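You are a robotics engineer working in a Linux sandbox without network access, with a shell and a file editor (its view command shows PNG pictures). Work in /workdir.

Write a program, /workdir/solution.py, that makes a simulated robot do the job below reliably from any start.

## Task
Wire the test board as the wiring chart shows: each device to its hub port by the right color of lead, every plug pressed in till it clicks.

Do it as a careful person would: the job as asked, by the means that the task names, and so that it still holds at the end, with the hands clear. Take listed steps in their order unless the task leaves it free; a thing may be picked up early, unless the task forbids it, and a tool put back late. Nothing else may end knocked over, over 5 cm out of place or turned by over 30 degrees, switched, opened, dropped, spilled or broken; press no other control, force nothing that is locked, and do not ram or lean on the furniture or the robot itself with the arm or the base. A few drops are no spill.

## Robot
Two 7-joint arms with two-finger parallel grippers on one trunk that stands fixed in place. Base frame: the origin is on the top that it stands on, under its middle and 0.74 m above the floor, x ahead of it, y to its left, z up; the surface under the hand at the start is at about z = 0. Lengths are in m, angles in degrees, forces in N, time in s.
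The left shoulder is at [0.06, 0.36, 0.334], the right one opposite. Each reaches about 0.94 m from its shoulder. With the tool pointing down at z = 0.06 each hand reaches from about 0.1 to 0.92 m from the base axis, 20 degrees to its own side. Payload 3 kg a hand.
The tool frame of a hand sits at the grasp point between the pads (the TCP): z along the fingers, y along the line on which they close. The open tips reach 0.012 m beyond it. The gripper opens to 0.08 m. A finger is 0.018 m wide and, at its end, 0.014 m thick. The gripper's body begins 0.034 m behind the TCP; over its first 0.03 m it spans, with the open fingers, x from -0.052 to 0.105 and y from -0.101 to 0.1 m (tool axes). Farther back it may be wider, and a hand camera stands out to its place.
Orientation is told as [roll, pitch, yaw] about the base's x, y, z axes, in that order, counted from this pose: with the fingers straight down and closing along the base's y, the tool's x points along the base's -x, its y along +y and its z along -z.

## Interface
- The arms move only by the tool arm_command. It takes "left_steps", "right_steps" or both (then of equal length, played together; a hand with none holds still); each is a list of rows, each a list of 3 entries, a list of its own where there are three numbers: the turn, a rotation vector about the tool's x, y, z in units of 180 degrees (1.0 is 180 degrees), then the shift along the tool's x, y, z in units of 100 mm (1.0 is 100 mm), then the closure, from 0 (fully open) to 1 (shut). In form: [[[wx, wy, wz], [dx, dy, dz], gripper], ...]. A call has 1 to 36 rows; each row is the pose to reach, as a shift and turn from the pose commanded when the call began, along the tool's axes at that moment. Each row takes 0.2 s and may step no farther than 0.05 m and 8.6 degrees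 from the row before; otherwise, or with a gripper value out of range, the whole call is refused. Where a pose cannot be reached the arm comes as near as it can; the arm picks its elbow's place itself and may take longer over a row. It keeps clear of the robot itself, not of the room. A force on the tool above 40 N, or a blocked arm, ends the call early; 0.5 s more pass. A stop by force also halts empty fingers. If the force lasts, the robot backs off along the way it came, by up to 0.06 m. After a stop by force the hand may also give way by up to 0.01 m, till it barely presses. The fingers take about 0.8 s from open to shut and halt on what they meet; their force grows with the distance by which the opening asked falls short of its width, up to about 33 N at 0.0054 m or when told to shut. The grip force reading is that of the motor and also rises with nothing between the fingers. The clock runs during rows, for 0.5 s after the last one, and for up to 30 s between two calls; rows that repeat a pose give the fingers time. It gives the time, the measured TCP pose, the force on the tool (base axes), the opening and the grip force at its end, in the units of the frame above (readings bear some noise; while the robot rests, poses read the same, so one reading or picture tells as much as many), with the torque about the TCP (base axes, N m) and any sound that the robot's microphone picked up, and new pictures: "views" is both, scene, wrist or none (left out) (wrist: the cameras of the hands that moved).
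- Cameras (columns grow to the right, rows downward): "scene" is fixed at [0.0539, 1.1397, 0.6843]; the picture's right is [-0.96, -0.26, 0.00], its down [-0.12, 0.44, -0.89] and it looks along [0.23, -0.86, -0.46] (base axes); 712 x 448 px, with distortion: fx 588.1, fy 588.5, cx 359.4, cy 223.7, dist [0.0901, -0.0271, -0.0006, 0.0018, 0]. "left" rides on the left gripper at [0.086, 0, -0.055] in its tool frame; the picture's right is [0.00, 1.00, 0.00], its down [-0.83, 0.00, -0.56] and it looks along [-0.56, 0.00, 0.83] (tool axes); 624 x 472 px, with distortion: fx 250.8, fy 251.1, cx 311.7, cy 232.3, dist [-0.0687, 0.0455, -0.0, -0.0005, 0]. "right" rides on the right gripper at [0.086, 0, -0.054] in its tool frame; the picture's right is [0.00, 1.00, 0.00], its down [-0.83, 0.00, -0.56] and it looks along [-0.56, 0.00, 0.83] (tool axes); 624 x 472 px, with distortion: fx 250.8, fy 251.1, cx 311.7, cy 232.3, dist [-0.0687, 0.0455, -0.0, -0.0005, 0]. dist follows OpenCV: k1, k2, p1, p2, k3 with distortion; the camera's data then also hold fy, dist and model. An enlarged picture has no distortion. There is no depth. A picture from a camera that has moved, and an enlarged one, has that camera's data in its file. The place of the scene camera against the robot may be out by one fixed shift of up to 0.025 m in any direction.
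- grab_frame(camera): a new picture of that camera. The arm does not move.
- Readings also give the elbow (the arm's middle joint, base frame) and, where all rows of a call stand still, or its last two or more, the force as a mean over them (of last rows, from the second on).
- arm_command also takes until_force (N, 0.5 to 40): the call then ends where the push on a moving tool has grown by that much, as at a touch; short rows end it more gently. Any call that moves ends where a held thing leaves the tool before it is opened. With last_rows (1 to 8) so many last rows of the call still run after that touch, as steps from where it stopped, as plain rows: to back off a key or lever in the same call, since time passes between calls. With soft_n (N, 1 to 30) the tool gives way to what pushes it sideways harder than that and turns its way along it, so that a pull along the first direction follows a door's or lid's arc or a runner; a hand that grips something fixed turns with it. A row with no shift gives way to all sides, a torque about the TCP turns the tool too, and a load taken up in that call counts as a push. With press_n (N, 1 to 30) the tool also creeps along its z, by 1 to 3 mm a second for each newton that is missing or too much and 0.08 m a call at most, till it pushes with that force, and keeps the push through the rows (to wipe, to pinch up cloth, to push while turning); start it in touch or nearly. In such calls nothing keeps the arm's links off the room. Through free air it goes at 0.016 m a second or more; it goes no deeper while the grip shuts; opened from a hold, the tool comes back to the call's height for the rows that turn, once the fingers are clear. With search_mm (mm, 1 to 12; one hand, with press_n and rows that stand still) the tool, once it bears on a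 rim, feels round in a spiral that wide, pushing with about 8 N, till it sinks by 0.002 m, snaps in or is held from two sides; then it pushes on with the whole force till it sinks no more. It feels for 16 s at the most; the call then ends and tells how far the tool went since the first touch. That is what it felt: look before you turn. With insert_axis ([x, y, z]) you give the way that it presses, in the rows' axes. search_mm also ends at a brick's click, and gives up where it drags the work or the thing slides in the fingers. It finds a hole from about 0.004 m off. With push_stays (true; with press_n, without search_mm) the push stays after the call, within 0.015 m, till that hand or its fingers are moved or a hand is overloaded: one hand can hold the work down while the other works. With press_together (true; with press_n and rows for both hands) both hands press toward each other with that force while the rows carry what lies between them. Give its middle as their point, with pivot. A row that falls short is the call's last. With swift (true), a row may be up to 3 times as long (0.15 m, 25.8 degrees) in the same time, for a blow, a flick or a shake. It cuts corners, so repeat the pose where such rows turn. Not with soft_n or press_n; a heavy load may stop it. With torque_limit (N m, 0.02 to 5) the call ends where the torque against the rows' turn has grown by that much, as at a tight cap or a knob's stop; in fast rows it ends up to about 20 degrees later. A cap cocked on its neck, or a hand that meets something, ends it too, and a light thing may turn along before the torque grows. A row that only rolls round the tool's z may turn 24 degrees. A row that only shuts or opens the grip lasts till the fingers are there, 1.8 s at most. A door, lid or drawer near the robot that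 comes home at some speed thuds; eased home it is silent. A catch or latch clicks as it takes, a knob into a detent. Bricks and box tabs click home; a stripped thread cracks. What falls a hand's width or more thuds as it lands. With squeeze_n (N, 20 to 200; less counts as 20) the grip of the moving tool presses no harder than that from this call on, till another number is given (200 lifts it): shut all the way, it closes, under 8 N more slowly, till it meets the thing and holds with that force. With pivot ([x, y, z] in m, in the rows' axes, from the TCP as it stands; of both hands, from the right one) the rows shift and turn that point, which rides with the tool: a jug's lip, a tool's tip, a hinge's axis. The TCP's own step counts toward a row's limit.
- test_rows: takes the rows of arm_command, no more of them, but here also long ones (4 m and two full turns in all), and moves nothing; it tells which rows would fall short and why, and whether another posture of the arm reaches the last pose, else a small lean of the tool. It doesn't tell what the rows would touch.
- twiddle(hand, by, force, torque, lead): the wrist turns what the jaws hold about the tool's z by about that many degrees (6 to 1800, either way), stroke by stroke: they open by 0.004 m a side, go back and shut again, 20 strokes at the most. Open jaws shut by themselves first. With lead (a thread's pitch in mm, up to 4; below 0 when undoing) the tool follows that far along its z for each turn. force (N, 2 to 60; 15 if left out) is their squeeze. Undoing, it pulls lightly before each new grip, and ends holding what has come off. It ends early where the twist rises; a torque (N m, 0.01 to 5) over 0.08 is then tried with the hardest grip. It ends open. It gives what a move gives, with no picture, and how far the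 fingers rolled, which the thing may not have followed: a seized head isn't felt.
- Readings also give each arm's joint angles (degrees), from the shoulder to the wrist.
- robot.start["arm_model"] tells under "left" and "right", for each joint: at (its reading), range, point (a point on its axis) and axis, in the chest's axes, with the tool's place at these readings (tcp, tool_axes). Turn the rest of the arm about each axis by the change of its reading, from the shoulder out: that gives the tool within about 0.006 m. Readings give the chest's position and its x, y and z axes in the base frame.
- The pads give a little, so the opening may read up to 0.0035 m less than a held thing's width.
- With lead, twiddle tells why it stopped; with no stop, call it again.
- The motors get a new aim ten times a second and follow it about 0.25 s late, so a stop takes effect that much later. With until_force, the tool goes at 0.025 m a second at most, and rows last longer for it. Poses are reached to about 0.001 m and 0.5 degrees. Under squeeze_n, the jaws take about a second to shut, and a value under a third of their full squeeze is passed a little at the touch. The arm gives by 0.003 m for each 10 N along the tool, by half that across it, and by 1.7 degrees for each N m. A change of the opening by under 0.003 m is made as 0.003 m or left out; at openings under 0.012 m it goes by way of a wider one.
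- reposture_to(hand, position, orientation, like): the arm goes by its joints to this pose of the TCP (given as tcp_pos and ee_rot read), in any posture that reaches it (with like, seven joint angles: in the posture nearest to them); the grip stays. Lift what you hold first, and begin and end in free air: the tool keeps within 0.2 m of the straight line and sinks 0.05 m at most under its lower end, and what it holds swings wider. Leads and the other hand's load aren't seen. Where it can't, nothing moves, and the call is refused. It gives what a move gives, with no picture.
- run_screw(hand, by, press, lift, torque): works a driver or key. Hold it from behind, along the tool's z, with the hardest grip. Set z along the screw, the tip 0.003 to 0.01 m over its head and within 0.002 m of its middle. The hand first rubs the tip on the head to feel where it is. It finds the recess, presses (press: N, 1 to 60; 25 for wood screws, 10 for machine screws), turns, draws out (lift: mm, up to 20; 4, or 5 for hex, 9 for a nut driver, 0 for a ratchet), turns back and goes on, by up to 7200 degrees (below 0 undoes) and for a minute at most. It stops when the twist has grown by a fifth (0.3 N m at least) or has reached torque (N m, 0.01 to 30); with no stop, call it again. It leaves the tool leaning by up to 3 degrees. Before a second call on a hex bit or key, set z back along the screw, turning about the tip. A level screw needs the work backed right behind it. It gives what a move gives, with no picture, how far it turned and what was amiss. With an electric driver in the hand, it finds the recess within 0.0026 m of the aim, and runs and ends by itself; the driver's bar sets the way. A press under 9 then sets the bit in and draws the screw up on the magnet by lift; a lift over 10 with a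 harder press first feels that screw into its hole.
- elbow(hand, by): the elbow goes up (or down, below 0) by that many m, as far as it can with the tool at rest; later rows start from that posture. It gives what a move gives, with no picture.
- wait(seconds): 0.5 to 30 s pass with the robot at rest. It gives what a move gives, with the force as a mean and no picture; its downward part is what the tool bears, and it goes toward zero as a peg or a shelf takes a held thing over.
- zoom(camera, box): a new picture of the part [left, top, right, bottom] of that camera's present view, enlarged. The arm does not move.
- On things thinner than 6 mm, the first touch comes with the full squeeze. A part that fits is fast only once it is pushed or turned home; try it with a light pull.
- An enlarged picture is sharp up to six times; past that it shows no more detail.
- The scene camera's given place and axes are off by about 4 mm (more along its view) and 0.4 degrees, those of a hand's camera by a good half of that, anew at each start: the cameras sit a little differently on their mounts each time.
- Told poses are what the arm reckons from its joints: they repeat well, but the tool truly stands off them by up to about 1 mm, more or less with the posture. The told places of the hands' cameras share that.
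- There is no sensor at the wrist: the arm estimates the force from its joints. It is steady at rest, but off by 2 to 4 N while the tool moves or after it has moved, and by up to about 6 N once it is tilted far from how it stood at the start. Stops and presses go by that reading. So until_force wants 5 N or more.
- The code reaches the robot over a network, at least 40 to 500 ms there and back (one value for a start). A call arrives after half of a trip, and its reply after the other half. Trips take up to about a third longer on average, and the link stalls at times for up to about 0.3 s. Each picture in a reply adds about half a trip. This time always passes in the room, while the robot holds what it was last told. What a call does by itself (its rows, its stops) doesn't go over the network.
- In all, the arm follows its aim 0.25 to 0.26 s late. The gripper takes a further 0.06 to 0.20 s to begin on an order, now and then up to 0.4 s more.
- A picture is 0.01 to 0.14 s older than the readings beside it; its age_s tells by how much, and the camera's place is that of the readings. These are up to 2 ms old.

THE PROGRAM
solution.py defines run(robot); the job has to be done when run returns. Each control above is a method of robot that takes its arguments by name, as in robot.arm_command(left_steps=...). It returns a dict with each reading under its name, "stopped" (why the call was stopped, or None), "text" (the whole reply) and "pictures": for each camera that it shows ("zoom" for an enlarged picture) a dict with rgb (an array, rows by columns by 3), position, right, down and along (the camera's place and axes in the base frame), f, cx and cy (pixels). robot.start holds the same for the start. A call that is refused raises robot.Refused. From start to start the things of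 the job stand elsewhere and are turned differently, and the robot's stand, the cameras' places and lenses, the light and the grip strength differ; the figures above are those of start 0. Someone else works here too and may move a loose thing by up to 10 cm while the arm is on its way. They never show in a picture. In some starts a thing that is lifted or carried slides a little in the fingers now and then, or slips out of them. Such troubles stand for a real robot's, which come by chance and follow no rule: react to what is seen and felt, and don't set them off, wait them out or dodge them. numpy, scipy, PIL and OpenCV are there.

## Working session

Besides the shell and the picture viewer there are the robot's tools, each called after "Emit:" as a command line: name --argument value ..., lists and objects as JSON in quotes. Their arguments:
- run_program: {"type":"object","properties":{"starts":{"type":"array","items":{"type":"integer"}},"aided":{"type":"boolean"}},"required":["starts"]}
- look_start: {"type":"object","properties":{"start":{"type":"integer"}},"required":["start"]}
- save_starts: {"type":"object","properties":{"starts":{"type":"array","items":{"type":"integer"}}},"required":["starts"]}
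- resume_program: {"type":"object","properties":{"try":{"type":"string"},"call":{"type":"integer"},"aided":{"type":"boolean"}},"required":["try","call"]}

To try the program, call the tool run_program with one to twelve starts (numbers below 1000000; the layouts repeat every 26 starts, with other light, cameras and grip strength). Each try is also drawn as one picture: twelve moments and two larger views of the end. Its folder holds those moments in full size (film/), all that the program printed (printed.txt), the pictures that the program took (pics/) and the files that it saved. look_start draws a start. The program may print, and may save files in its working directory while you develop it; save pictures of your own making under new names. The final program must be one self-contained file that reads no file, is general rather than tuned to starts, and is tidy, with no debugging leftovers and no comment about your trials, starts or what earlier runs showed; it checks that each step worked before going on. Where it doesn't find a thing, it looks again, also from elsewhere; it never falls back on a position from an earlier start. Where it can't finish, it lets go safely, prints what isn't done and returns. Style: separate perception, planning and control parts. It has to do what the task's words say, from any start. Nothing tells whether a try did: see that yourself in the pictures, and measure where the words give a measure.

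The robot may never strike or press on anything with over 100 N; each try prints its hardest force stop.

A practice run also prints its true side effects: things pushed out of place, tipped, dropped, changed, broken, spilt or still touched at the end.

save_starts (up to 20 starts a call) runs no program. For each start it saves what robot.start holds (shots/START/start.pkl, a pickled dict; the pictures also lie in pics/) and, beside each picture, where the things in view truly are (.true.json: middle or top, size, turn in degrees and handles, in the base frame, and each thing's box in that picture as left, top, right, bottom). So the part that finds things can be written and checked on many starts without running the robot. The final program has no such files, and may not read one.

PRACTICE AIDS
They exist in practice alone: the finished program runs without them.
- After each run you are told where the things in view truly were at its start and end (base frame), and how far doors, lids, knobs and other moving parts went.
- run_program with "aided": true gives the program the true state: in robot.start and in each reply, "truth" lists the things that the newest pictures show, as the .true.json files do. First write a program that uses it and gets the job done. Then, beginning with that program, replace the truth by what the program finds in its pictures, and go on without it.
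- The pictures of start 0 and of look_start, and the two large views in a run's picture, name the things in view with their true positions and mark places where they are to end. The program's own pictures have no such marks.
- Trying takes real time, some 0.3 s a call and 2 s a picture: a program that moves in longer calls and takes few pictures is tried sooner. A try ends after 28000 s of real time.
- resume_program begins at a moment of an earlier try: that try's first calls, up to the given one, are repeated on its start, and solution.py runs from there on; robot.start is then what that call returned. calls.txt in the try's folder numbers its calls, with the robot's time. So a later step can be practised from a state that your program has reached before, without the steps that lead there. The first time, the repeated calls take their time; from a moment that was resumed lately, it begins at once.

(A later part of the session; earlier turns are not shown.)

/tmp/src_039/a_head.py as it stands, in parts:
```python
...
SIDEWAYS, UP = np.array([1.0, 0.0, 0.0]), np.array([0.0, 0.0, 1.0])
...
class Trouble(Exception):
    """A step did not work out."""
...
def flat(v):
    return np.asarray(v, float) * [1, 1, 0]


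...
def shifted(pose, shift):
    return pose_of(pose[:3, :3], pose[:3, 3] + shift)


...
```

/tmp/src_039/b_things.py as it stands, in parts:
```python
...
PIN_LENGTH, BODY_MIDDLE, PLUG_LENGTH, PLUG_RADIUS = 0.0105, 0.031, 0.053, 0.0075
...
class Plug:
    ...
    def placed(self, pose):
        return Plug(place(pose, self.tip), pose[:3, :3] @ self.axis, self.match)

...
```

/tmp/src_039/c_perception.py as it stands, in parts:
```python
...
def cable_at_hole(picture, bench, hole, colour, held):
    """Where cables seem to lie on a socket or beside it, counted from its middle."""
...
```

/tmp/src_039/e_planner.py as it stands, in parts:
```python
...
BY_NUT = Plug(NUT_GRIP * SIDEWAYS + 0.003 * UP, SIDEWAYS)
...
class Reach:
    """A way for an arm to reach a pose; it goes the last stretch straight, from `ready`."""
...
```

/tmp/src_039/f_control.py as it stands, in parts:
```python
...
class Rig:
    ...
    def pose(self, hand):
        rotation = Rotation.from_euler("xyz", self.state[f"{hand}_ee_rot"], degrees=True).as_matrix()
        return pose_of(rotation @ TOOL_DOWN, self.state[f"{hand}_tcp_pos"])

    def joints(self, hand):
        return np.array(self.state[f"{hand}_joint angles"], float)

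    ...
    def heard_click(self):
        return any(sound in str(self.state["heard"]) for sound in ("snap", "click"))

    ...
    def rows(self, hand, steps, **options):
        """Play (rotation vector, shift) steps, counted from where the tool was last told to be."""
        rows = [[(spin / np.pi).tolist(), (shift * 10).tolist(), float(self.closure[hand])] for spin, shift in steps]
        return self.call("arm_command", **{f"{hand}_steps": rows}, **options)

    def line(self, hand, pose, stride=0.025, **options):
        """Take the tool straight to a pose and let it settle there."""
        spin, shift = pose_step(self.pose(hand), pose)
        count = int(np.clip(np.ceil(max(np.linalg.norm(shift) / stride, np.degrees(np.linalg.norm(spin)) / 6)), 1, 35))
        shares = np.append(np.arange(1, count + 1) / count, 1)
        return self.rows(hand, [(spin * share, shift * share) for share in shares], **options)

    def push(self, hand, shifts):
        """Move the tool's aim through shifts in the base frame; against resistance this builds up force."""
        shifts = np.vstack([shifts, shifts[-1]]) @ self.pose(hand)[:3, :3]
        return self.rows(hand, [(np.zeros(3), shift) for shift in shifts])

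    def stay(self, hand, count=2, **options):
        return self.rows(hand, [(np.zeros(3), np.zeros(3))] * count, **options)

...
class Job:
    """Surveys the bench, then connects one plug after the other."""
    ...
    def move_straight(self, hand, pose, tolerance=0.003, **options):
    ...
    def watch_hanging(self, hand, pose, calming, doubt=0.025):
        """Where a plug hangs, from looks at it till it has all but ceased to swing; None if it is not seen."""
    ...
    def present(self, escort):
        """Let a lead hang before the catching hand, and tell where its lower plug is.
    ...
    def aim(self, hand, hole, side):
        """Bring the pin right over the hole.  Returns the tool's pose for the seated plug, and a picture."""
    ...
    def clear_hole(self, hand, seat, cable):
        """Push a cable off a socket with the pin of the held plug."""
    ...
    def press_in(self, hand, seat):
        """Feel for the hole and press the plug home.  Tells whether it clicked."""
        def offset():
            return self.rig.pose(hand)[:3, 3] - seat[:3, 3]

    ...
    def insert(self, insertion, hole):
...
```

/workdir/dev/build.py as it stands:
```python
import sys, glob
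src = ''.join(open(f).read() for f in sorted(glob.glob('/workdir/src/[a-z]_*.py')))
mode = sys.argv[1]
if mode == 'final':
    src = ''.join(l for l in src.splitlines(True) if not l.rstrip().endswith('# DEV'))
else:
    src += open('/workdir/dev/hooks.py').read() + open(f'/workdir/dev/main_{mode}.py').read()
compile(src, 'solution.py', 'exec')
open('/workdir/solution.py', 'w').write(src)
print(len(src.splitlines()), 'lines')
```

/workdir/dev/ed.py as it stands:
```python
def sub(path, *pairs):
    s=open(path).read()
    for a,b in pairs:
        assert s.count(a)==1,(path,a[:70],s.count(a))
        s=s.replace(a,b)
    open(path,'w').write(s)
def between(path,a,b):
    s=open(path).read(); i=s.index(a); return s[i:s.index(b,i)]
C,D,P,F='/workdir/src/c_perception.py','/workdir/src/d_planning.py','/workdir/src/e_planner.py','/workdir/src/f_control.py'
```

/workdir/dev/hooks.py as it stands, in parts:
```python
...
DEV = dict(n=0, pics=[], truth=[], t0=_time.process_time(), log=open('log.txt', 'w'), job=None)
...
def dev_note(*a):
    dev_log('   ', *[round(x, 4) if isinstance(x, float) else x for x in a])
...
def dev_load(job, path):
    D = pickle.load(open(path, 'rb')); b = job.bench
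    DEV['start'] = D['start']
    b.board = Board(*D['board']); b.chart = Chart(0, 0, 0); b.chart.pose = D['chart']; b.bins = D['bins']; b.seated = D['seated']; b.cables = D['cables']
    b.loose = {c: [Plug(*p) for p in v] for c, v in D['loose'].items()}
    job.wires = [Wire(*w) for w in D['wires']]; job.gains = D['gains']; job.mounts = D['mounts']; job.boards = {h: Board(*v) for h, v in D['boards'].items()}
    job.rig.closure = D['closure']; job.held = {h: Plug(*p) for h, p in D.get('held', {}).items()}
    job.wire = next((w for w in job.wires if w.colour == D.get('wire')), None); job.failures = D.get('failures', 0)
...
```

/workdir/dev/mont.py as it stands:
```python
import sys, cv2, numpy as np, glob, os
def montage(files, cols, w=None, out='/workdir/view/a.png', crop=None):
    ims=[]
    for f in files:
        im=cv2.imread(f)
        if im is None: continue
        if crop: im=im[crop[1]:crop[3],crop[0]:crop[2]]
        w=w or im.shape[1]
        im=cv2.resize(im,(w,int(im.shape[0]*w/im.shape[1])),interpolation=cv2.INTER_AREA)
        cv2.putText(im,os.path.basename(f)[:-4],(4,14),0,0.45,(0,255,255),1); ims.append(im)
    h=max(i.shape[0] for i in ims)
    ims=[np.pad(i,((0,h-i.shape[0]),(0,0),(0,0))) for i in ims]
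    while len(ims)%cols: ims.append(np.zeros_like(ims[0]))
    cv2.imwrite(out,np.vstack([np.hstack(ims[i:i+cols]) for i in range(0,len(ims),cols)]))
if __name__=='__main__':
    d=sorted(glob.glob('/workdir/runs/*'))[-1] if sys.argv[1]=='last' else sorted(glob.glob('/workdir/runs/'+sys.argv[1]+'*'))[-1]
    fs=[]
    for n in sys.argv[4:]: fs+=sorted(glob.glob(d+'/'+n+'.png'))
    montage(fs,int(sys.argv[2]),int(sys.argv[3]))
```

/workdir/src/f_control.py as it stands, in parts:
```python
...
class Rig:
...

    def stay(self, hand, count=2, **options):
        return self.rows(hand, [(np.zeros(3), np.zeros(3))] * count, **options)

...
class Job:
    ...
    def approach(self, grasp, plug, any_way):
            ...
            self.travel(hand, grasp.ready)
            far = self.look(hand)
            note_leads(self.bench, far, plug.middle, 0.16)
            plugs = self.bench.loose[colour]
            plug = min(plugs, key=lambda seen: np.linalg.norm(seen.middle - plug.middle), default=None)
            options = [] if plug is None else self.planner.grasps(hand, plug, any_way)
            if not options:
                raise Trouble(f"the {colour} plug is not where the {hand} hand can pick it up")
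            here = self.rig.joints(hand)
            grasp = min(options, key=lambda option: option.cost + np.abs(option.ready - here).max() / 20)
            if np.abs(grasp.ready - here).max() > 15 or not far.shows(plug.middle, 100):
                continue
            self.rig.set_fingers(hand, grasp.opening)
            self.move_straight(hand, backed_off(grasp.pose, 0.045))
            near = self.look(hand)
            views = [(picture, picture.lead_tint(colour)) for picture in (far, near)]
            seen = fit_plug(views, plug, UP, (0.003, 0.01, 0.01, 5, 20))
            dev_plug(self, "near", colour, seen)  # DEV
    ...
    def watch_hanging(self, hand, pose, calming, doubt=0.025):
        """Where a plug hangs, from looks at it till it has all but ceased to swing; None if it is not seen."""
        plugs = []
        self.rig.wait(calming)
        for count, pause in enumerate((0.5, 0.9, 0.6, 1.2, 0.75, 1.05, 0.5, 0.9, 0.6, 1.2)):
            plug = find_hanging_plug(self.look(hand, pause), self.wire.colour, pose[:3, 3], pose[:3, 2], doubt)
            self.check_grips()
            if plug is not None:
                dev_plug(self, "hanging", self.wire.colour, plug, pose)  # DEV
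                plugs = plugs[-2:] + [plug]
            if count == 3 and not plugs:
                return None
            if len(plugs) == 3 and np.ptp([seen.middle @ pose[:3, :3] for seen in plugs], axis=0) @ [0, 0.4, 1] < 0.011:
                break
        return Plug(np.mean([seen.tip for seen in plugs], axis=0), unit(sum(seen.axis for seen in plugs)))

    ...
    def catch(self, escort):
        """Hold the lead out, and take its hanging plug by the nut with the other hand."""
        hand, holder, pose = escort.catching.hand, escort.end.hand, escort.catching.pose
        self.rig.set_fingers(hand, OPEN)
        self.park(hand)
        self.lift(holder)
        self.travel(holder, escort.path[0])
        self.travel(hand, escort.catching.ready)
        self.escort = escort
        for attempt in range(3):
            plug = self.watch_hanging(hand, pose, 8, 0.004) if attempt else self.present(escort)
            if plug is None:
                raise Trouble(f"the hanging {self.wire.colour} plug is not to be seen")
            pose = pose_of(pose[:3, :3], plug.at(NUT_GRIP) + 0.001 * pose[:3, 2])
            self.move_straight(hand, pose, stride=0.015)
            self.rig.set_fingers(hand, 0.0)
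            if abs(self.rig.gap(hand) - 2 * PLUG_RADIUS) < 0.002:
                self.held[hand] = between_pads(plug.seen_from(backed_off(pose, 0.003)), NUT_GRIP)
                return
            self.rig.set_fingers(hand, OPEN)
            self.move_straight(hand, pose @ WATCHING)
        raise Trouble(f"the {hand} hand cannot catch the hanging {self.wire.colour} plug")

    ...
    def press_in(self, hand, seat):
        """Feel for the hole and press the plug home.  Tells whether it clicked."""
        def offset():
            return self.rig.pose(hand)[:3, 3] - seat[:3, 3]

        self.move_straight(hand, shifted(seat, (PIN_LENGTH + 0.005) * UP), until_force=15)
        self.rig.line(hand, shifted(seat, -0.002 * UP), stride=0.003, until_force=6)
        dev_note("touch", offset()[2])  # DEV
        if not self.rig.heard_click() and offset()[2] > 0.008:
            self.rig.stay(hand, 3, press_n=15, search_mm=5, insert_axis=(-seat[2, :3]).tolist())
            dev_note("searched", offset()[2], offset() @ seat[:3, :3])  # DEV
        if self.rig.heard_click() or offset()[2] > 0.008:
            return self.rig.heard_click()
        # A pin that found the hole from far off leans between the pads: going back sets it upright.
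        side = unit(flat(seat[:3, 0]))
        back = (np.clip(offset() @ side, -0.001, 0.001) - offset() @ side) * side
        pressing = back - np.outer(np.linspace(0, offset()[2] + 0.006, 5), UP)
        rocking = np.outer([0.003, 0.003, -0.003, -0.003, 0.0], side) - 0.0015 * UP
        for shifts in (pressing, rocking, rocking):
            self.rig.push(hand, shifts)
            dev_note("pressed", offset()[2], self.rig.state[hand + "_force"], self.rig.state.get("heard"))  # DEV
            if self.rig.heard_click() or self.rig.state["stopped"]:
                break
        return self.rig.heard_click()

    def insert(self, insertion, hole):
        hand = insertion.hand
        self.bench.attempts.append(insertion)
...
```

```bash
cd /workdir && grep -A12 "^446 t" runs/039_start130/log.txt | cut -c1-120; grep -A14 "^455 t" runs/039_start134/log.txt | cut -c1-120;  awk '/^STEP call/{p=($3>=416 && $3<417)} p' runs/039_start126/log.txt | sed -E 's/\[-?[0-9]+(, -?[0-9]+){6}\]//' | cut -c1-150 | head -42; python3 -c "
import sys; sys.path.insert(0,'/workdir/dev')
from mont import montage
montage(['runs/039_start126/p%03d.png'%k for k in (69,72,75,78)],2,800)"
```

```text
446 t813 rep l [0.3273, -0.0574, 0.245] [56, -3, 0, 137, 9, 44, 4] F [-1.3, 0.0, -1.5] gap 0.0356   
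    refused [ 70.  33.   0. 102.  11.  44.   3.]
447 t816 arm l [0.2704, -0.2713, 0.1369] [56, 34, 16, 102, -1, 44, 11] F [-0.4, -0.5, -1.8] gap 0.0356   
    pic 76 left call 449
450 t819 rep l [0.3494, -0.2711, 0.1373] [59, 39, 6, 92, 5, 50, 0] F [-0.3, -1.8, -2.0] gap 0.0356   
    refused [ 70.  33.   0. 101.  11.  45.   1.]
451 t821 arm l [0.2711, -0.2711, 0.1362] [56, 34, 16, 102, -2, 44, 9] F [-0.9, -1.8, -1.3] gap 0.0356   
    pic 77 left call 453
454 t824 rep l [0.3498, -0.2715, 0.1366] [58, 39, 8, 92, 4, 50, 0] F [0.9, -0.9, -2.1] gap 0.0356   
    refused [ 70.  33.   0. 101.  11.  45.   1.]
455 t826 arm l [0.2708, -0.2711, 0.1362] [56, 34, 15, 102, -1, 44, 9] F [-0.6, -0.4, -0.6] gap 0.0356   
    pic 78 left call 457
458 t829 rep l [0.3498, -0.2714, 0.1361] [59, 39, 6, 92, 5, 50, -1] F [-0.4, -1.6, -2.3] gap 0.0356   
455 t796 rep r [0.3357, 0.3188, 0.191] [40, 41, 31, 90, -7, 45, -54] F [0.0, 1.1, -0.2] gap 0.057   
    refused [ 47.  44.  30.  91. -15.  44. -50.]
456 t798 arm r [0.2679, 0.3297, 0.1443] [38, 49, 42, 90, -28, 47, -42] F [0.5, 0.3, 1.5] gap 0.057   
    refused [ 48.  45.  30.  91. -16.  43. -48.]
457 t800 arm r [0.2511, 0.3311, 0.133] [35, 53, 48, 90, -37, 49, -38] F [1.2, 1.2, -0.2] gap 0.057   
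    pic 80 right call 459
460 t802 rep r [0.3323, 0.3304, 0.133] [38, 53, 38, 80, -25, 52, -51] F [0.2, 1.6, -0.1] gap 0.057   
    refused [ 46.  46.  31.  90. -17.  45. -50.]
461 t804 arm r [0.2681, 0.3299, 0.1321] [37, 51, 43, 89, -31, 48, -42] F [-0.5, 0.7, -0.7] gap 0.057   
    refused [ 48.  45.  30.  91. -16.  43. -49.]
462 t806 arm r [0.2525, 0.3308, 0.1334] [35, 53, 48, 90, -37, 49, -38] F [0.1, 0.2, -0.8] gap 0.057   
    pic 81 right call 464
    SETBACK the green plug could not be made out well enough
465 t809 arm l [0.2724, 0.5879, 0.6391] [-44, -35, -2, 105, -1, 109, -44] F [1.8, 0.0, -1.0] gap 0.0356   
466 t810 arm r [0.261, 0.3196, 0.2018] [30, 47, 52, 92, -33, 54, -40] F [0.2, 0.0, 0.4] gap 0.057   
STEP call 416 t842 red {'right': (array([ 0.1, -0.3, 36. ]), array([-0.04, -0.01,  1.  ]))} {0: 'blue', 8: 'blue', 7: 'yellow', 3: 'yellow', 10: 'purp
417 t845 rep l [0.3384, 0.5182, 0.49]  F [1.4, -0.2, -1.1] gap 0.074   
418 t847 rep l [0.2723, 0.5887, 0.5697]  F [1.5, 0.1, 0.4] gap 0.074   
419 t849 rep l [0.4642, 0.3663, 0.3502]  F [0.8, 0.6, -0.8] gap 0.074   
420 t851 rep l [0.4531, 0.2801, 0.2642]  F [0.4, 1.6, 1.6] gap 0.074   
    pic 76 left call 423
    hanging red m0.93 tip [13.7 -3.6 -2.3] axis [ 0.999 -0.044 -0.001] 
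    pic 77 left call 425
    hanging red m0.93 tip [13.7 -3.2 -2.1] axis [ 0.999 -0.042 -0.001] 
    pic 78 left call 427
    hanging red m0.93 tip [13.7 -3.5 -2.3] axis [ 0.999 -0.044 -0.001] 
428 t876 arm l [0.4231, 0.2552, 0.1872]  F [0.7, 1.5, 0.6] gap 0.074   
429 t878 arm l [0.4231, 0.2553, 0.1871]  F [0.7, 1.4, 0.6] gap 0.0133   
430 t880 rep r [0.3512, 0.1832, 0.3933]  F [-1.4, 0.2, -1.6] gap 0.0137   
431 t882 rep r [0.3341, 0.1618, 0.3082]  F [2.1, -2.2, -0.3] gap 0.0137   
432 t883 rep r [0.335, 0.1612, 0.2219]  F [-0.3, -0.9, -1.2] gap 0.0137   
433 t884 rep r [0.3348, 0.1613, 0.12]  F [-0.7, -0.5, 0.9] gap 0.0137   
434 t886 arm r [0.3326, 0.1608, 0.0915]  F [2.0, -1.1, 0.2] gap 0.0137 {'until_force': 15}  
    pic 79 right call 436
    held right red m0.90 tip [-0.1  0.1 35.6] axis [-0.035 -0.004  0.999] 
    cable 0 None
437 t890 arm r [0.3324, 0.1602, 0.0746]  F [0.5, -1.6, -0.7] gap 0.0137 {'until_force': 15}  
438 t892 arm r [0.3321, 0.16, 0.0696]  F [1.8, -1.8, 0.0] gap 0.0137 {'until_force': 6} stopped in row 4 (right hand): the force on the tool changed s
    touch 0.0105
439 t902 arm r [0.3316, 0.1613, 0.0634]  F [-0.9, -1.6, 0.4] gap 0.0137 {'press_n': 15, 'search_mm': 5} stopped in row 3 (right hand): it sank and bea
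    searched 0.0043 [ 0.0003  0.0016 -0.0042]
440 t904 arm r [0.3318, 0.1614, 0.0597]  F [-3.6, -6.6, 15.0] gap 0.0137   heard: snap
    pressed 0.0006 [-3.6, -6.6, 15.0] snap
441 t906 arm r [0.3318, 0.1612, 0.06]  F [-0.3, -0.5, 1.0] gap 0.0237   
442 t908 arm r [0.3339, 0.1651, 0.1532]  F [-1.8, -1.3, 0.8] gap 0.0237   
```

View /workdir/view/a.png

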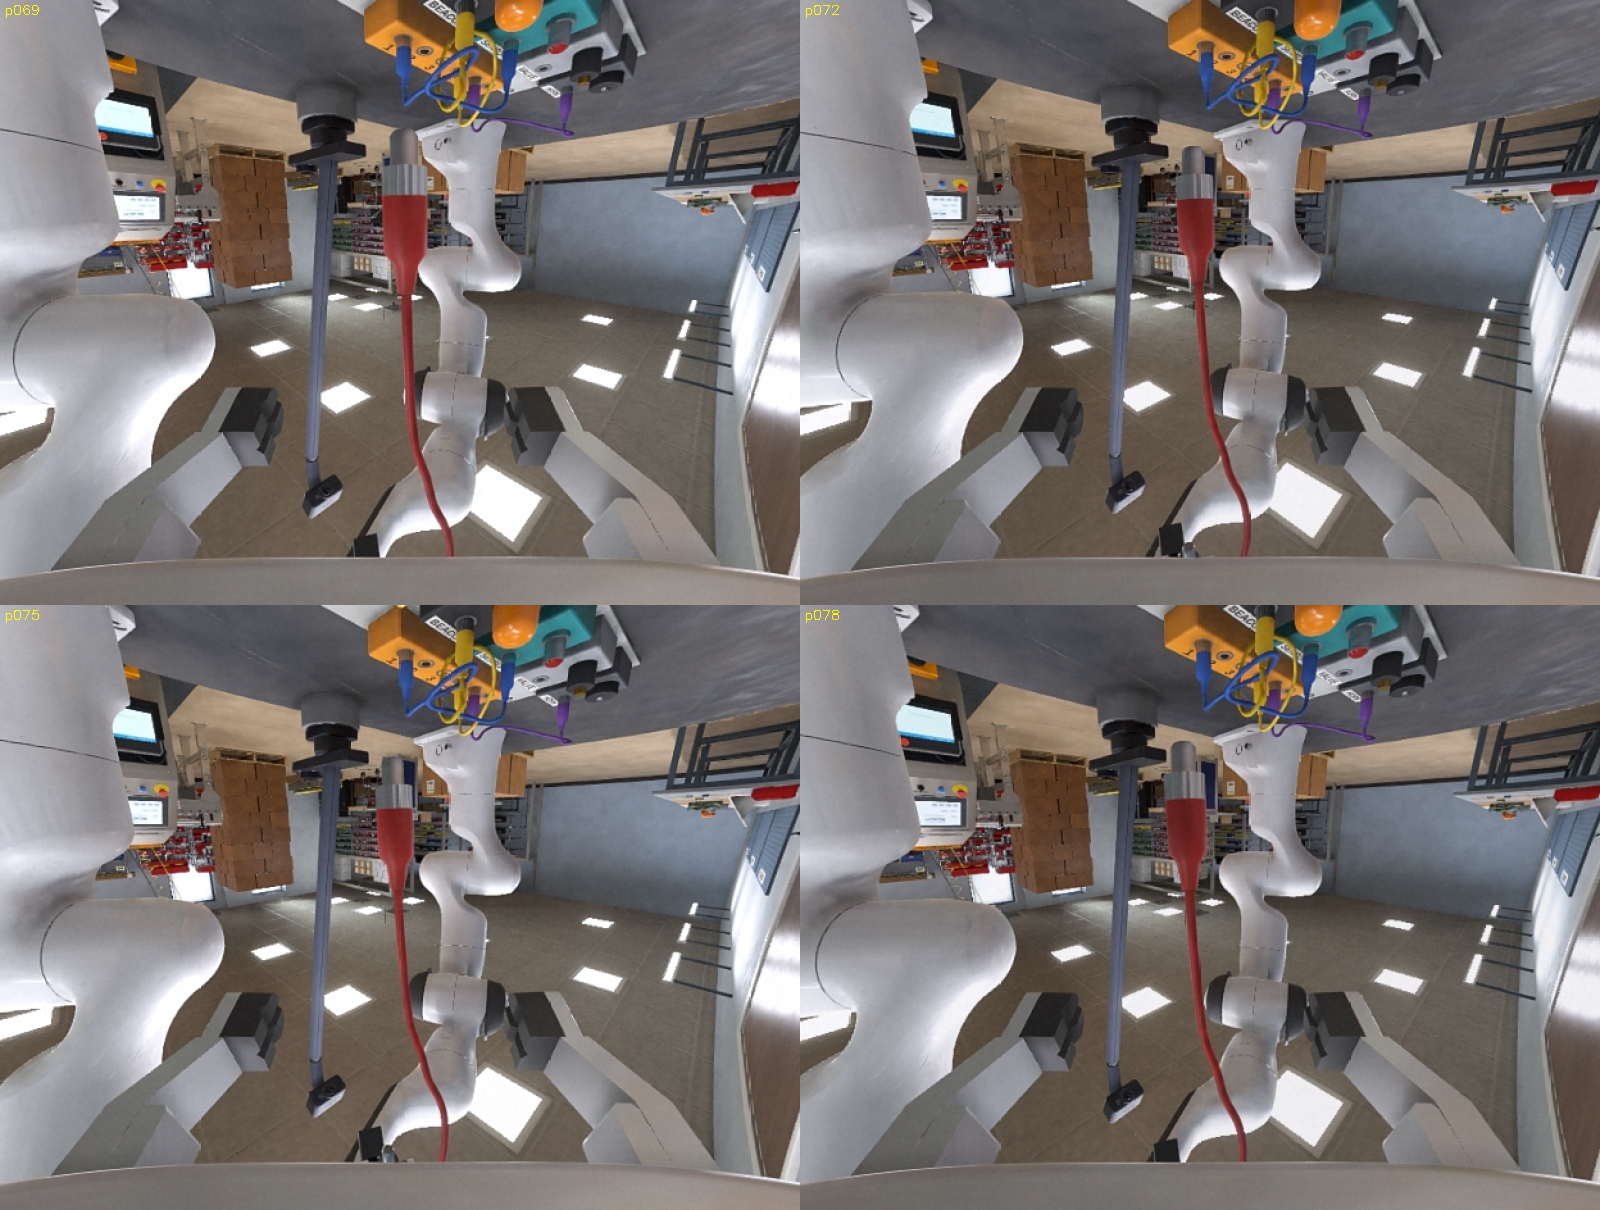

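```bash
cd /workdir && cat > /tmp/e1.py <<'EOF'
exec(open('/workdir/dev/ed.py').read())
sub(F,
("""            here = self.rig.joints(hand)
            grasp = min(""","""            here = grasp.ready
            grasp = min("""),
("""        for attempt in range(3):
            plug = self.watch_hanging(hand, pose, 8, 0.004) if attempt else self.present(escort)
""","""        for doubt in (None, 0.025, 0.004):
            plug = self.present(escort) if doubt is None else self.watch_hanging(hand, pose, 8, doubt)
"""),
("@ [0, 0.4, 1] < 0.011:","@ [0, 0.6, 1] < 0.011:"),
("""            if len(plugs) == 3 and np.ptp([seen.middle @ pose[:3, :3] for seen in plugs], axis=0) @ [0, 0.6, 1] < 0.011:
""","""            if len(plugs) == 3 and np.ptp([seen.middle @ pose[:3, :3] for seen in plugs], axis=0) @ [0, 0.6, 1] < 0.011:
"""),
)
EOF
python3 /tmp/e1.py; cat dev/main_r.py; sed -n '395,410p' runs/039_start133/calls.txt | cut -c1-160
```

```text
def dev_main(job):
    dev_load(job, '/workdir/runs/037_start122/step341.pkl')
    job.wire_up()
    raise Trouble('end')
395 705.0 s reposture_to
396 706.0 s reposture_to
397 707.1 s reposture_to
398 709.0 s arm_command
399 710.0 s wait
400 710.1 s grab_frame
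401 711.6 s arm_command
402 714.0 s arm_command
403 715.0 s arm_command
404 718.4 s arm_command
405 719.3 s arm_command
406 720.3 s arm_command
407 721.9 s arm_command
408 723.6 s arm_command
409 725.4 s arm_command
410 727.1 s arm_command
```

```bash
cd /workdir && cat > dev/main_r.py <<'EOF'
def dev_main(job):
    dev_load(job, '/workdir/runs/039_start133/step378.pkl')
    rig = job.rig; hand = 'left'; hole = 4
    job.held['right'] = BY_NUT; rig.closure['right'] = 1
    side = rig.pose(hand)[:3, 0]
    Z = np.zeros(3)
    def status(tag):
        o = (rig.pose(hand)[:3, 3] - seat[:3, 3]) * 1000
        print('   ', tag, o.round(1), rig.state[hand + '_force'], rig.state['heard'], str(rig.state['stopped'] or '')[:40])
        return rig.heard_click()
    def circle(r, turns, n=8):
        a = np.arange(1, n * turns + 1) * 2 * np.pi / n
        return [(Z, np.array([r * np.cos(t), r * np.sin(t), 0])) for t in a] + [(Z, Z)] * 2
    def twist(deg, cycles):
        return [(np.radians([0, 0, deg * s]), Z) for s in [.5, 1, 1, .5, 0, -.5, -1, -1, -.5, 0] * cycles] + [(Z, Z)]
    def lean(axis, deg, cycles):
        return [(np.radians(deg * s) * np.array(axis), Z) for s in [.5, 1, 1, .5, 0, -.5, -1, -1, -.5, 0] * cycles] + [(Z, Z)]
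    S = dict(
        circle=lambda: rig.rows(hand, circle(0.003, 3), press_n=20),
        twist=lambda: rig.rows(hand, twist(25, 3), press_n=20),
        hard=lambda: rig.stay(hand, 15, press_n=30),
        circle28=lambda: rig.rows(hand, circle(0.004, 3), press_n=28),
    )
    for name in ['twist', 'circle', 'hard', 'circle28'] * 2:
        seat, picture = job.aim(hand, hole, side)
        plug = job.held[hand].placed(rig.pose(hand))
        cable = cable_at_hole(picture, job.bench, hole, 'purple', plug)
        d = np.linalg.norm(cable, axis=1)
        print(name, 'cable', len(cable), d.min().round(4), cable[d < d.min() + 0.002].mean(axis=0).round(4), 'held', (job.held[hand].tip * 1000).round(1), job.held[hand].axis.round(3))
        job.move_straight(hand, shifted(seat, (PIN_LENGTH + 0.005) * UP), until_force=15)
        rig.line(hand, shifted(seat, -0.002 * UP), stride=0.003, until_force=6)
        ok = status('touch')
        if rig.pose(hand)[2, 3] - seat[2, 3] > 0.008:
            rig.stay(hand, 3, press_n=15, search_mm=5, insert_axis=(-seat[2, :3]).tolist())
            ok = status('search')
        if not ok and rig.pose(hand)[2, 3] - seat[2, 3] < 0.008:
            o = rig.pose(hand)[:3, 3] - seat[:3, 3]
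            rig.push(hand, -flat(o) * 0.5 - np.outer(np.linspace(0, o[2] + 0.004, 5), UP))
            ok = status('press')
            for k in range(2):
                if ok: break
                S[name]()
                ok = status(name)
        print('  =>', name, ok)
        rig.line(hand, shifted(seat, 0.04 * UP), stride=0.005)
        status('out')
    raise Trouble('end')
def _no(self): pass
Job.clear_hands = _no
EOF
python3 dev/build.py r
```

```text
2419 lines
```

Emit:
resume_program --try "039_start133" --call 398

```text
start 133: the program ran to its end; ended at 842 s after 62 calls; force stops 0; side effects: tb purple lead a is still touched; tb purple lead b is still touched; tb purple lead is still touched; picture: runs/040_start133/film.png
truly, at the start (base frame, m): red lead middle [0.478, 0.196, 0.005]; red plug middle [0.446, 0.104, 0.008], turned -11.0 degrees; red plug middle [0.495, 0.095, 0.008], turned 169.0 degrees; yellow lead middle [0.274, -0.477, 0.004]; yellow plug middle [0.215, -0.397, 0.008], turned 22.0 degrees; yellow plug middle [0.262, -0.378, 0.008], turned -159.0 degrees; blue lead middle [0.463, -0.451, 0.004]; blue plug middle [0.392, -0.38, 0.008], turned -151.0 degrees; blue plug middle [0.436, -0.354, 0.008], turned 31.0 degrees; green lead middle [0.149, 0.145, 0.004]; green plug middle [0.138, 0.046, 0.008], turned -172.0 degrees; green plug middle [0.187, 0.053, 0.008], turned 8.0 degrees; purple lead middle [0.433, 0.283, 0.004]; purple plug middle [0.409, 0.186, 0.008], turned 1.0 degrees; purple plug middle [0.46, 0.187, 0.008], turned -179.0 degrees; wiring chart middle [0.591, -0.218, 0.133], turned -84.0 degrees
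truly, at the end (base frame, m): red lead middle [0.294, 0.007, 0.057]; red plug middle [0.332, 0.06, 0.05], turned -108.0 degrees; red plug middle [0.261, -0.052, 0.05], turned -59.0 degrees; yellow lead middle [0.274, -0.477, 0.004]; yellow plug middle [0.215, -0.397, 0.008], turned 22.0 degrees; yellow plug middle [0.262, -0.378, 0.008], turned -159.0 degrees; blue lead middle [0.279, -0.102, 0.071]; blue plug middle [0.26, -0.02, 0.05], turned 134.0 degrees; blue plug middle [0.332, -0.1, 0.05], turned 137.0 degrees; green lead middle [0.303, -0.167, 0.061]; green plug middle [0.332, -0.18, 0.05], turned -161.0 degrees; green plug middle [0.259, -0.18, 0.05], turned -33.0 degrees; purple lead middle [0.271, -0.234, 0.175]; purple plug middle [0.328, -0.255, 0.201], turned 132.0 degrees; purple plug middle [0.26, -0.148, 0.09], turned -89.0 degrees; wiring chart middle [0.591, -0.218, 0.133], turned -84.0 degrees
 snap 
  => circle True
    out [-0.1 -0.2 35.1] [0.2, 0.9, -1.8] pop 
hard cable 138 0.001 [-0.001 -0.001  0.   ] held [-0.7  0.9 35.6] [-0.039  0.005  0.999]
    touch [0.3 0.4 6.3] [-0.3, -1.4, -3.1]  stopped in row 5 (left hand): the force 
    press [ 0.4 -0.4  3.2] [-2.4, 5.2, 12.9]  
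    hard [ 0.2 -1.  -1. ] [-3.4, 8.4, 30.2] snap 
  => hard True
    out [-0.7  0.7 26.1] [-0.7, 0.7, -2.3] pop 
circle28 cable 106 0.0092 [-0.0067 -0.0075  0.    ] held [-0.7  0.8 35.4] [-0.037  0.007  0.999]
    touch [ 0.  -0.2  9.5] [-0.6, -0.3, -1.5]  stopped in row 4 (left hand): the force 
    search [ 1.4 -1.9  3.6] [-1.1, 0.8, -0.5]  stopped in row 3 (left hand): it sank an
    press [ 1.3 -1.8  3.2] [-1.1, 4.0, 14.4]  
    circle28 [ 1.  -3.3 -1.1] [-4.7, 6.6, 30.3] snap 
  => circle28 True
    out [-0.2  2.2 26.1] [-0.5, 0.7, -1.9] pop 
twist cable 117 0.0072 [-0.0069 -0.0043  0.    ] held [-0.5  1.3 35.7] [-0.036  0.005  0.999]
    touch [0.4 0.3 8.6] [-1.3, 0.2, -0.1]  stopped in row 4 (left hand): the force 
    search [-0.6  0.9 -1.1] [-0.7, -0.1, 0.5] snap stopped in row 3 (left hand): it sank an
  => twist True
    out [-0.2  0.5 40.4] [-0.1, 0.6, -2.2] pop 
circle cable 144 0.0014 [-0.0016 -0.0016  0.    ] held [-0.8  1.1 35.3] [-0.036  0.009  0.999]
    touch [-0.   0.4  9. ] [-1.0, -0.3, -1.4]  stopped in row 4 (left hand): the force 
    search [-0.5  1.  -0.6] [-0.7, 0.9, -1.1] snap stopped in row 3 (left hand): it sank an
  => circle True
    out [-0.1  0.  40.7] [-0.3, 0.7, -2.0] pop 
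hard cable 128 0.0022 [-0.0021 -0.0018  0.    ] held [-0.8  1.2 35.3] [-0.036  0.012  0.999]
    touch [0.1 0.7 8.5] [-1.0, 0.5, -0.9]  stopped in row 4 (left hand): the force 
    search [-0.1  0.6  2.2] [-1.4, -0.1, -1.7]  stopped in row 3 (left hand): it sank an
    press [-0.1  0.7  0.3] [-2.7, 3.4, 7.2] snap 
  => hard True
    out [-0.5  0.1 35.4] [-0.5, 1.1, -2.7] pop 
circle28 cable 142 0.0014 [-0.0014 -0.0014  0.    ] held [-0.8  1.1 35.3] [-0.035  0.012  0.999]
    touch [0.1 0.5 8.9] [-0.5, 1.2, -1.3]  stopped in row 4 (left hand): the force 
    search [-0.3  1.4 -0.6] [-2.1, 0.7, -1.0] snap stopped in row 3 (left hand): it sank an
  => circle28 True
    out [ 0.2 -0.1 39.7] [-1.0, 0.1, -2.6] pop 
Stopped: end
Done: red lead from device 1 to port 2.
Not done: yellow lead from device 2 to port 4.
Done: green lead from device 4 to port 6.
Done: blue lead from device 3 to port 1.
Not done: purple lead from device 5 to port 5.
calls 62 pics 8 cpu 5 seated 6
```

```bash
cd /workdir && head -14 runs/040_start133/printed.txt; grep "until_force': 6\|press_n" runs/040_start133/log.txt | cut -c1-100 | head -0; python3 - <<'EOF'
import re,glob,numpy as np
# distribution of forces at which clicks came, in the normal runs
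fs=[];n=0;k=[]
for f in glob.glob('/workdir/runs/03[479]_*/log.txt'):
    cnt=0
    for l in open(f):
        if l.strip().startswith('touch'): cnt=0
        m=re.match(r'\s+pressed (\S+) \[(.*)\] ?(\w*)',l)
        if m:
            cnt+=1
            if m.group(3)=='snap': fs.append(float(m.group(2).split(',')[2])); k.append(cnt)
        if 'search_mm' in l and 'snap' in l: n+=1
print(len(fs),np.percentile(fs,[0,10,50,90,100]),np.bincount(k),n)
EOF
```

```text
twist cable 120 0.0014 [-0.0016 -0.0013  0.    ] held [-0.7  0.6 35.7] [-0.042 -0.005  0.999]
    touch [-0.  -0.   8.3] [-1.0, 0.3, -1.3]  stopped in row 5 (left hand): the force 
    search [ 1.4 -0.6  4.1] [-0.7, 0.7, -1.7]  stopped in row 3 (left hand): it sank an
    press [ 1.  -1.4  3.4] [-2.8, 5.1, 14.6]  
    twist [ 1.4 -2.4 -0.8] [-2.7, 4.8, 19.8] snap 
  => twist True
    out [-0.8  2.2 30.1] [-0.3, -0.2, -2.1] pop 
circle cable 114 0.0072 [-0.0066 -0.0046  0.    ] held [-0.8  0.8 35.5] [-0.041  0.     0.999]
    touch [-0.  -0.2  7.9] [-0.9, 0.1, -0.9]  stopped in row 6 (left hand): the force 
    press [ 0.2 -0.3  0.3] [-3.0, 4.8, 9.2] snap 
  => circle True
    out [-0.1 -0.2 35.1] [0.2, 0.9, -1.8] pop 
hard cable 138 0.001 [-0.001 -0.001  0.   ] held [-0.7  0.9 35.6] [-0.039  0.005  0.999]
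    touch [0.3 0.4 6.3] [-0.3, -1.4, -3.1]  stopped in row 5 (left hand): the force 
302 [ 7.3  10.32 14.5  18.39 25.9 ] [  0 264  29   9] 63
```

```bash
cd /workdir && cat > /tmp/e2.py <<'EOF'
exec(open('/workdir/dev/ed.py').read())
sub(F,
("""            if self.rig.heard_click() or self.rig.state["stopped"]:
                break
        return self.rig.heard_click()
""","""            if self.rig.heard_click() or self.rig.state["stopped"]:
                return self.rig.heard_click()
        self.rig.twist(hand, 20, press_n=26)  # this works a cable out from under the nut
        dev_note("twisted", offset()[2], self.rig.state[hand + "_force"], self.rig.state.get("heard"))  # DEV
        return self.rig.heard_click()
"""),
("""    def stay(self, hand, count=2, **options):
""","""    def twist(self, hand, degrees, **options):
        \"\"\"Turn the tool to and fro about its own axis, three times.\"\"\"
        angles = np.radians(degrees) * np.sin(np.arange(1, 31) * np.pi / 5)
        return self.rows(hand, [(angle * UP, np.zeros(3)) for angle in angles], **options)

    def stay(self, hand, count=2, **options):
"""),
)
EOF
python3 /tmp/e2.py; cat > dev/main_r.py <<'EOF'
def dev_main(job):
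    dev_load(job, '/workdir/runs/039_start133/step378.pkl')
    rig = job.rig; hand = 'left'; hole = 4
    job.held['right'] = BY_NUT; rig.closure['right'] = 1
    pose = rig.pose(hand); side = pose[:3, 0]
    seat, picture = job.aim(hand, hole, side)
    for k in range(5):
        seat, picture = job.aim(hand, hole, side)
        cable = cable_at_hole(picture, job.bench, hole, 'purple', job.held[hand].placed(rig.pose(hand)))
        if np.sum(np.linalg.norm(cable, axis=1) < PLUG_RADIUS + 0.003) > 5:
            job.clear_hole(hand, seat, cable)
        print(k, job.press_in(hand, seat))
        job.move_straight(hand, shifted(seat, 0.04 * UP), 0.02, stride=0.005)
    rig.pops = 0
    job.insert(Reach(hand, pose, None, None, 0, 0, 0), hole)
    raise Trouble('end')
def _no(self): pass
Job.clear_hands = _no
EOF
python3 dev/build.py r
```

```text
2395 lines
```

Emit:
resume_program --try "039_start133" --call 398

```text
start 133: the program ran to its end; ended at 863 s after 87 calls; force stops 0; side effects: tb purple lead a is still touched; picture: runs/041_start133/film.png
truly, at the start (base frame, m): red lead middle [0.478, 0.196, 0.005]; red plug middle [0.446, 0.104, 0.008], turned -11.0 degrees; red plug middle [0.495, 0.095, 0.008], turned 169.0 degrees; yellow lead middle [0.274, -0.477, 0.004]; yellow plug middle [0.215, -0.397, 0.008], turned 22.0 degrees; yellow plug middle [0.262, -0.378, 0.008], turned -159.0 degrees; blue lead middle [0.463, -0.451, 0.004]; blue plug middle [0.392, -0.38, 0.008], turned -151.0 degrees; blue plug middle [0.436, -0.354, 0.008], turned 31.0 degrees; green lead middle [0.149, 0.145, 0.004]; green plug middle [0.138, 0.046, 0.008], turned -172.0 degrees; green plug middle [0.187, 0.053, 0.008], turned 8.0 degrees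; purple lead middle [0.433, 0.283, 0.004]; purple plug middle [0.409, 0.186, 0.008], turned 1.0 degrees; purple plug middle [0.46, 0.187, 0.008], turned -179.0 degrees; wiring chart middle [0.591, -0.218, 0.133], turned -84.0 degrees
truly, at the end (base frame, m): red lead middle [0.294, 0.007, 0.057]; red plug middle [0.332, 0.06, 0.05], turned -108.0 degrees; red plug middle [0.261, -0.052, 0.05], turned -59.0 degrees; yellow lead middle [0.274, -0.477, 0.004]; yellow plug middle [0.215, -0.397, 0.008], turned 22.0 degrees; yellow plug middle [0.262, -0.378, 0.008], turned -159.0 degrees; blue lead middle [0.278, -0.097, 0.066]; blue plug middle [0.26, -0.02, 0.05], turned 134.0 degrees; blue plug middle [0.332, -0.099, 0.05], turned 139.0 degrees; green lead middle [0.306, -0.168, 0.063]; green plug middle [0.332, -0.18, 0.05], turned -161.0 degrees; green plug middle [0.26, -0.18, 0.05], turned -33.0 degrees; purple lead middle [0.269, -0.227, 0.164]; purple plug middle [0.328, -0.255, 0.201], turned 132.0 degrees; purple plug middle [0.261, -0.148, 0.05], turned -90.0 degrees; wiring chart middle [0.591, -0.218, 0.133], turned -84.0 degrees
0 True
1 True
2 True
3 True
4 True
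Stopped: end
Done: red lead from device 1 to port 2.
Not done: yellow lead from device 2 to port 4.
Done: green lead from device 4 to port 6.
Done: blue lead from device 3 to port 1.
Not done: purple lead from device 5 to port 5.
calls 87 pics 7 cpu 5 seated 7
```

```bash
cd /workdir; grep "sweep\|touch\|searched\|pressed\|twisted\|held" runs/041_start133/log.txt | cut -c1-110; tail -4 runs/041_start133/log.txt | cut -c1-150
```

```text
    held left purple m0.94 tip [-0.7  0.6 35.7] axis [-0.042 -0.004  0.999] 
    held left purple m0.94 tip [-0.6  1.1 35.8] axis [-0.041  0.     0.999] 
    sweep (array([ 0.015 , -0.0055, -0.    ]), array([-0.0188,  0.0069,  0.    ]))
    touch 0.0105
14 t732 arm l [0.2595, -0.1467, 0.0631] [66, 27, 2, 126, -4, 28, -4] F [-0.7, 1.5, -1.0] gap 0.0139 {'press_n'
    searched 0.0038 [ 0.0015 -0.0005 -0.0038]
    pressed -0.0003 [-2.1, 5.3, 10.3] snap
    held left purple m0.94 tip [-0.6  0.7 35.8] axis [-0.04   0.006  0.999] 
    sweep (array([ 0.016, -0.   , -0.   ]), array([-0.02,  0.  ,  0.  ]))
    touch 0.0121
27 t759 arm l [0.2597, -0.1479, 0.0631] [65, 27, 4, 126, -5, 30, -2] F [-0.7, 0.2, 0.1] gap 0.0139 {'press_n':
    searched 0.0039 [ 0.0002 -0.0011 -0.0039]
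    pressed 0.0027 [-2.1, 5.7, 17.2] 
    pressed 0.0016 [-2.6, 2.3, 17.7] 
    pressed 0.0015 [-0.7, 0.2, 18.5] 
    twisted -0.0014 [-1.0, 5.5, 26.5] snap
    held left purple m0.94 tip [-1.   1.1 35.1] axis [-0.038  0.006  0.999] 
    sweep (array([ 0.016, -0.   , -0.   ]), array([-0.02,  0.  ,  0.  ]))
    touch 0.0062
    pressed 0.0025 [-3.0, 5.2, 16.1] 
    pressed 0.0018 [-1.8, 0.9, 14.5] 
    pressed 0.0014 [-2.0, 2.7, 19.4] 
    twisted -0.001 [-4.1, 4.0, 26.9] snap
    held left purple m0.94 tip [-1.2  1.  34.8] axis [-0.037  0.009  0.999] 
    sweep (array([-0.008 , -0.0138, -0.    ]), array([0.01  , 0.0173, 0.    ]))
    touch 0.0063
    pressed 0.0024 [-2.9, 6.5, 14.8] 
    pressed -0.0005 [-0.4, -1.0, 7.9] snap
    held left purple m0.94 tip [-1.   1.2 34.9] axis [-0.036  0.009  0.999] 
    sweep (array([-0.008 , -0.0138, -0.    ]), array([0.01  , 0.0173, 0.    ]))
    touch 0.0076
    pressed 0.0022 [-4.8, 4.2, 17.8] 
    pressed -0.0012 [-4.9, 5.0, 15.2] snap
    held left purple m0.94 tip [-1.3  1.1 34.5] axis [-0.034  0.011  0.999] 
    sweep (array([-0.008 , -0.0138, -0.    ]), array([0.01  , 0.0173, 0.    ]))
    touch 0.0076
    pressed 0.0027 [-3.5, 4.7, 18.4] 
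    pressed -0.0009 [-1.7, 2.6, 14.8] snap
    pressed -0.0009 [-1.7, 2.6, 14.8] snap
86 t861 arm l [0.2614, -0.1492, 0.0579] [55, 29, 12, 125, -12, 29, 2] F [-1.3, 0.7, 1.1] gap 0.0238   
87 t863 arm l [0.263, -0.1494, 0.1505] [52, 17, 16, 126, -7, 40, -2] F [0.2, 0.7, -1.8] gap 0.0238   
    SETBACK end
```

```bash
cd /workdir && python3 dev/build.py full && python3 - <<'EOF'
print([(n, n%26) for n in (7026,7027,7028,7029,7030,7031,7032,7033,7034,7035,7036,7037)])
EOF
```

```text
2379 lines
[(7026, 6), (7027, 7), (7028, 8), (7029, 9), (7030, 10), (7031, 11), (7032, 12), (7033, 13), (7034, 14), (7035, 15), (7036, 16), (7037, 17)]
```

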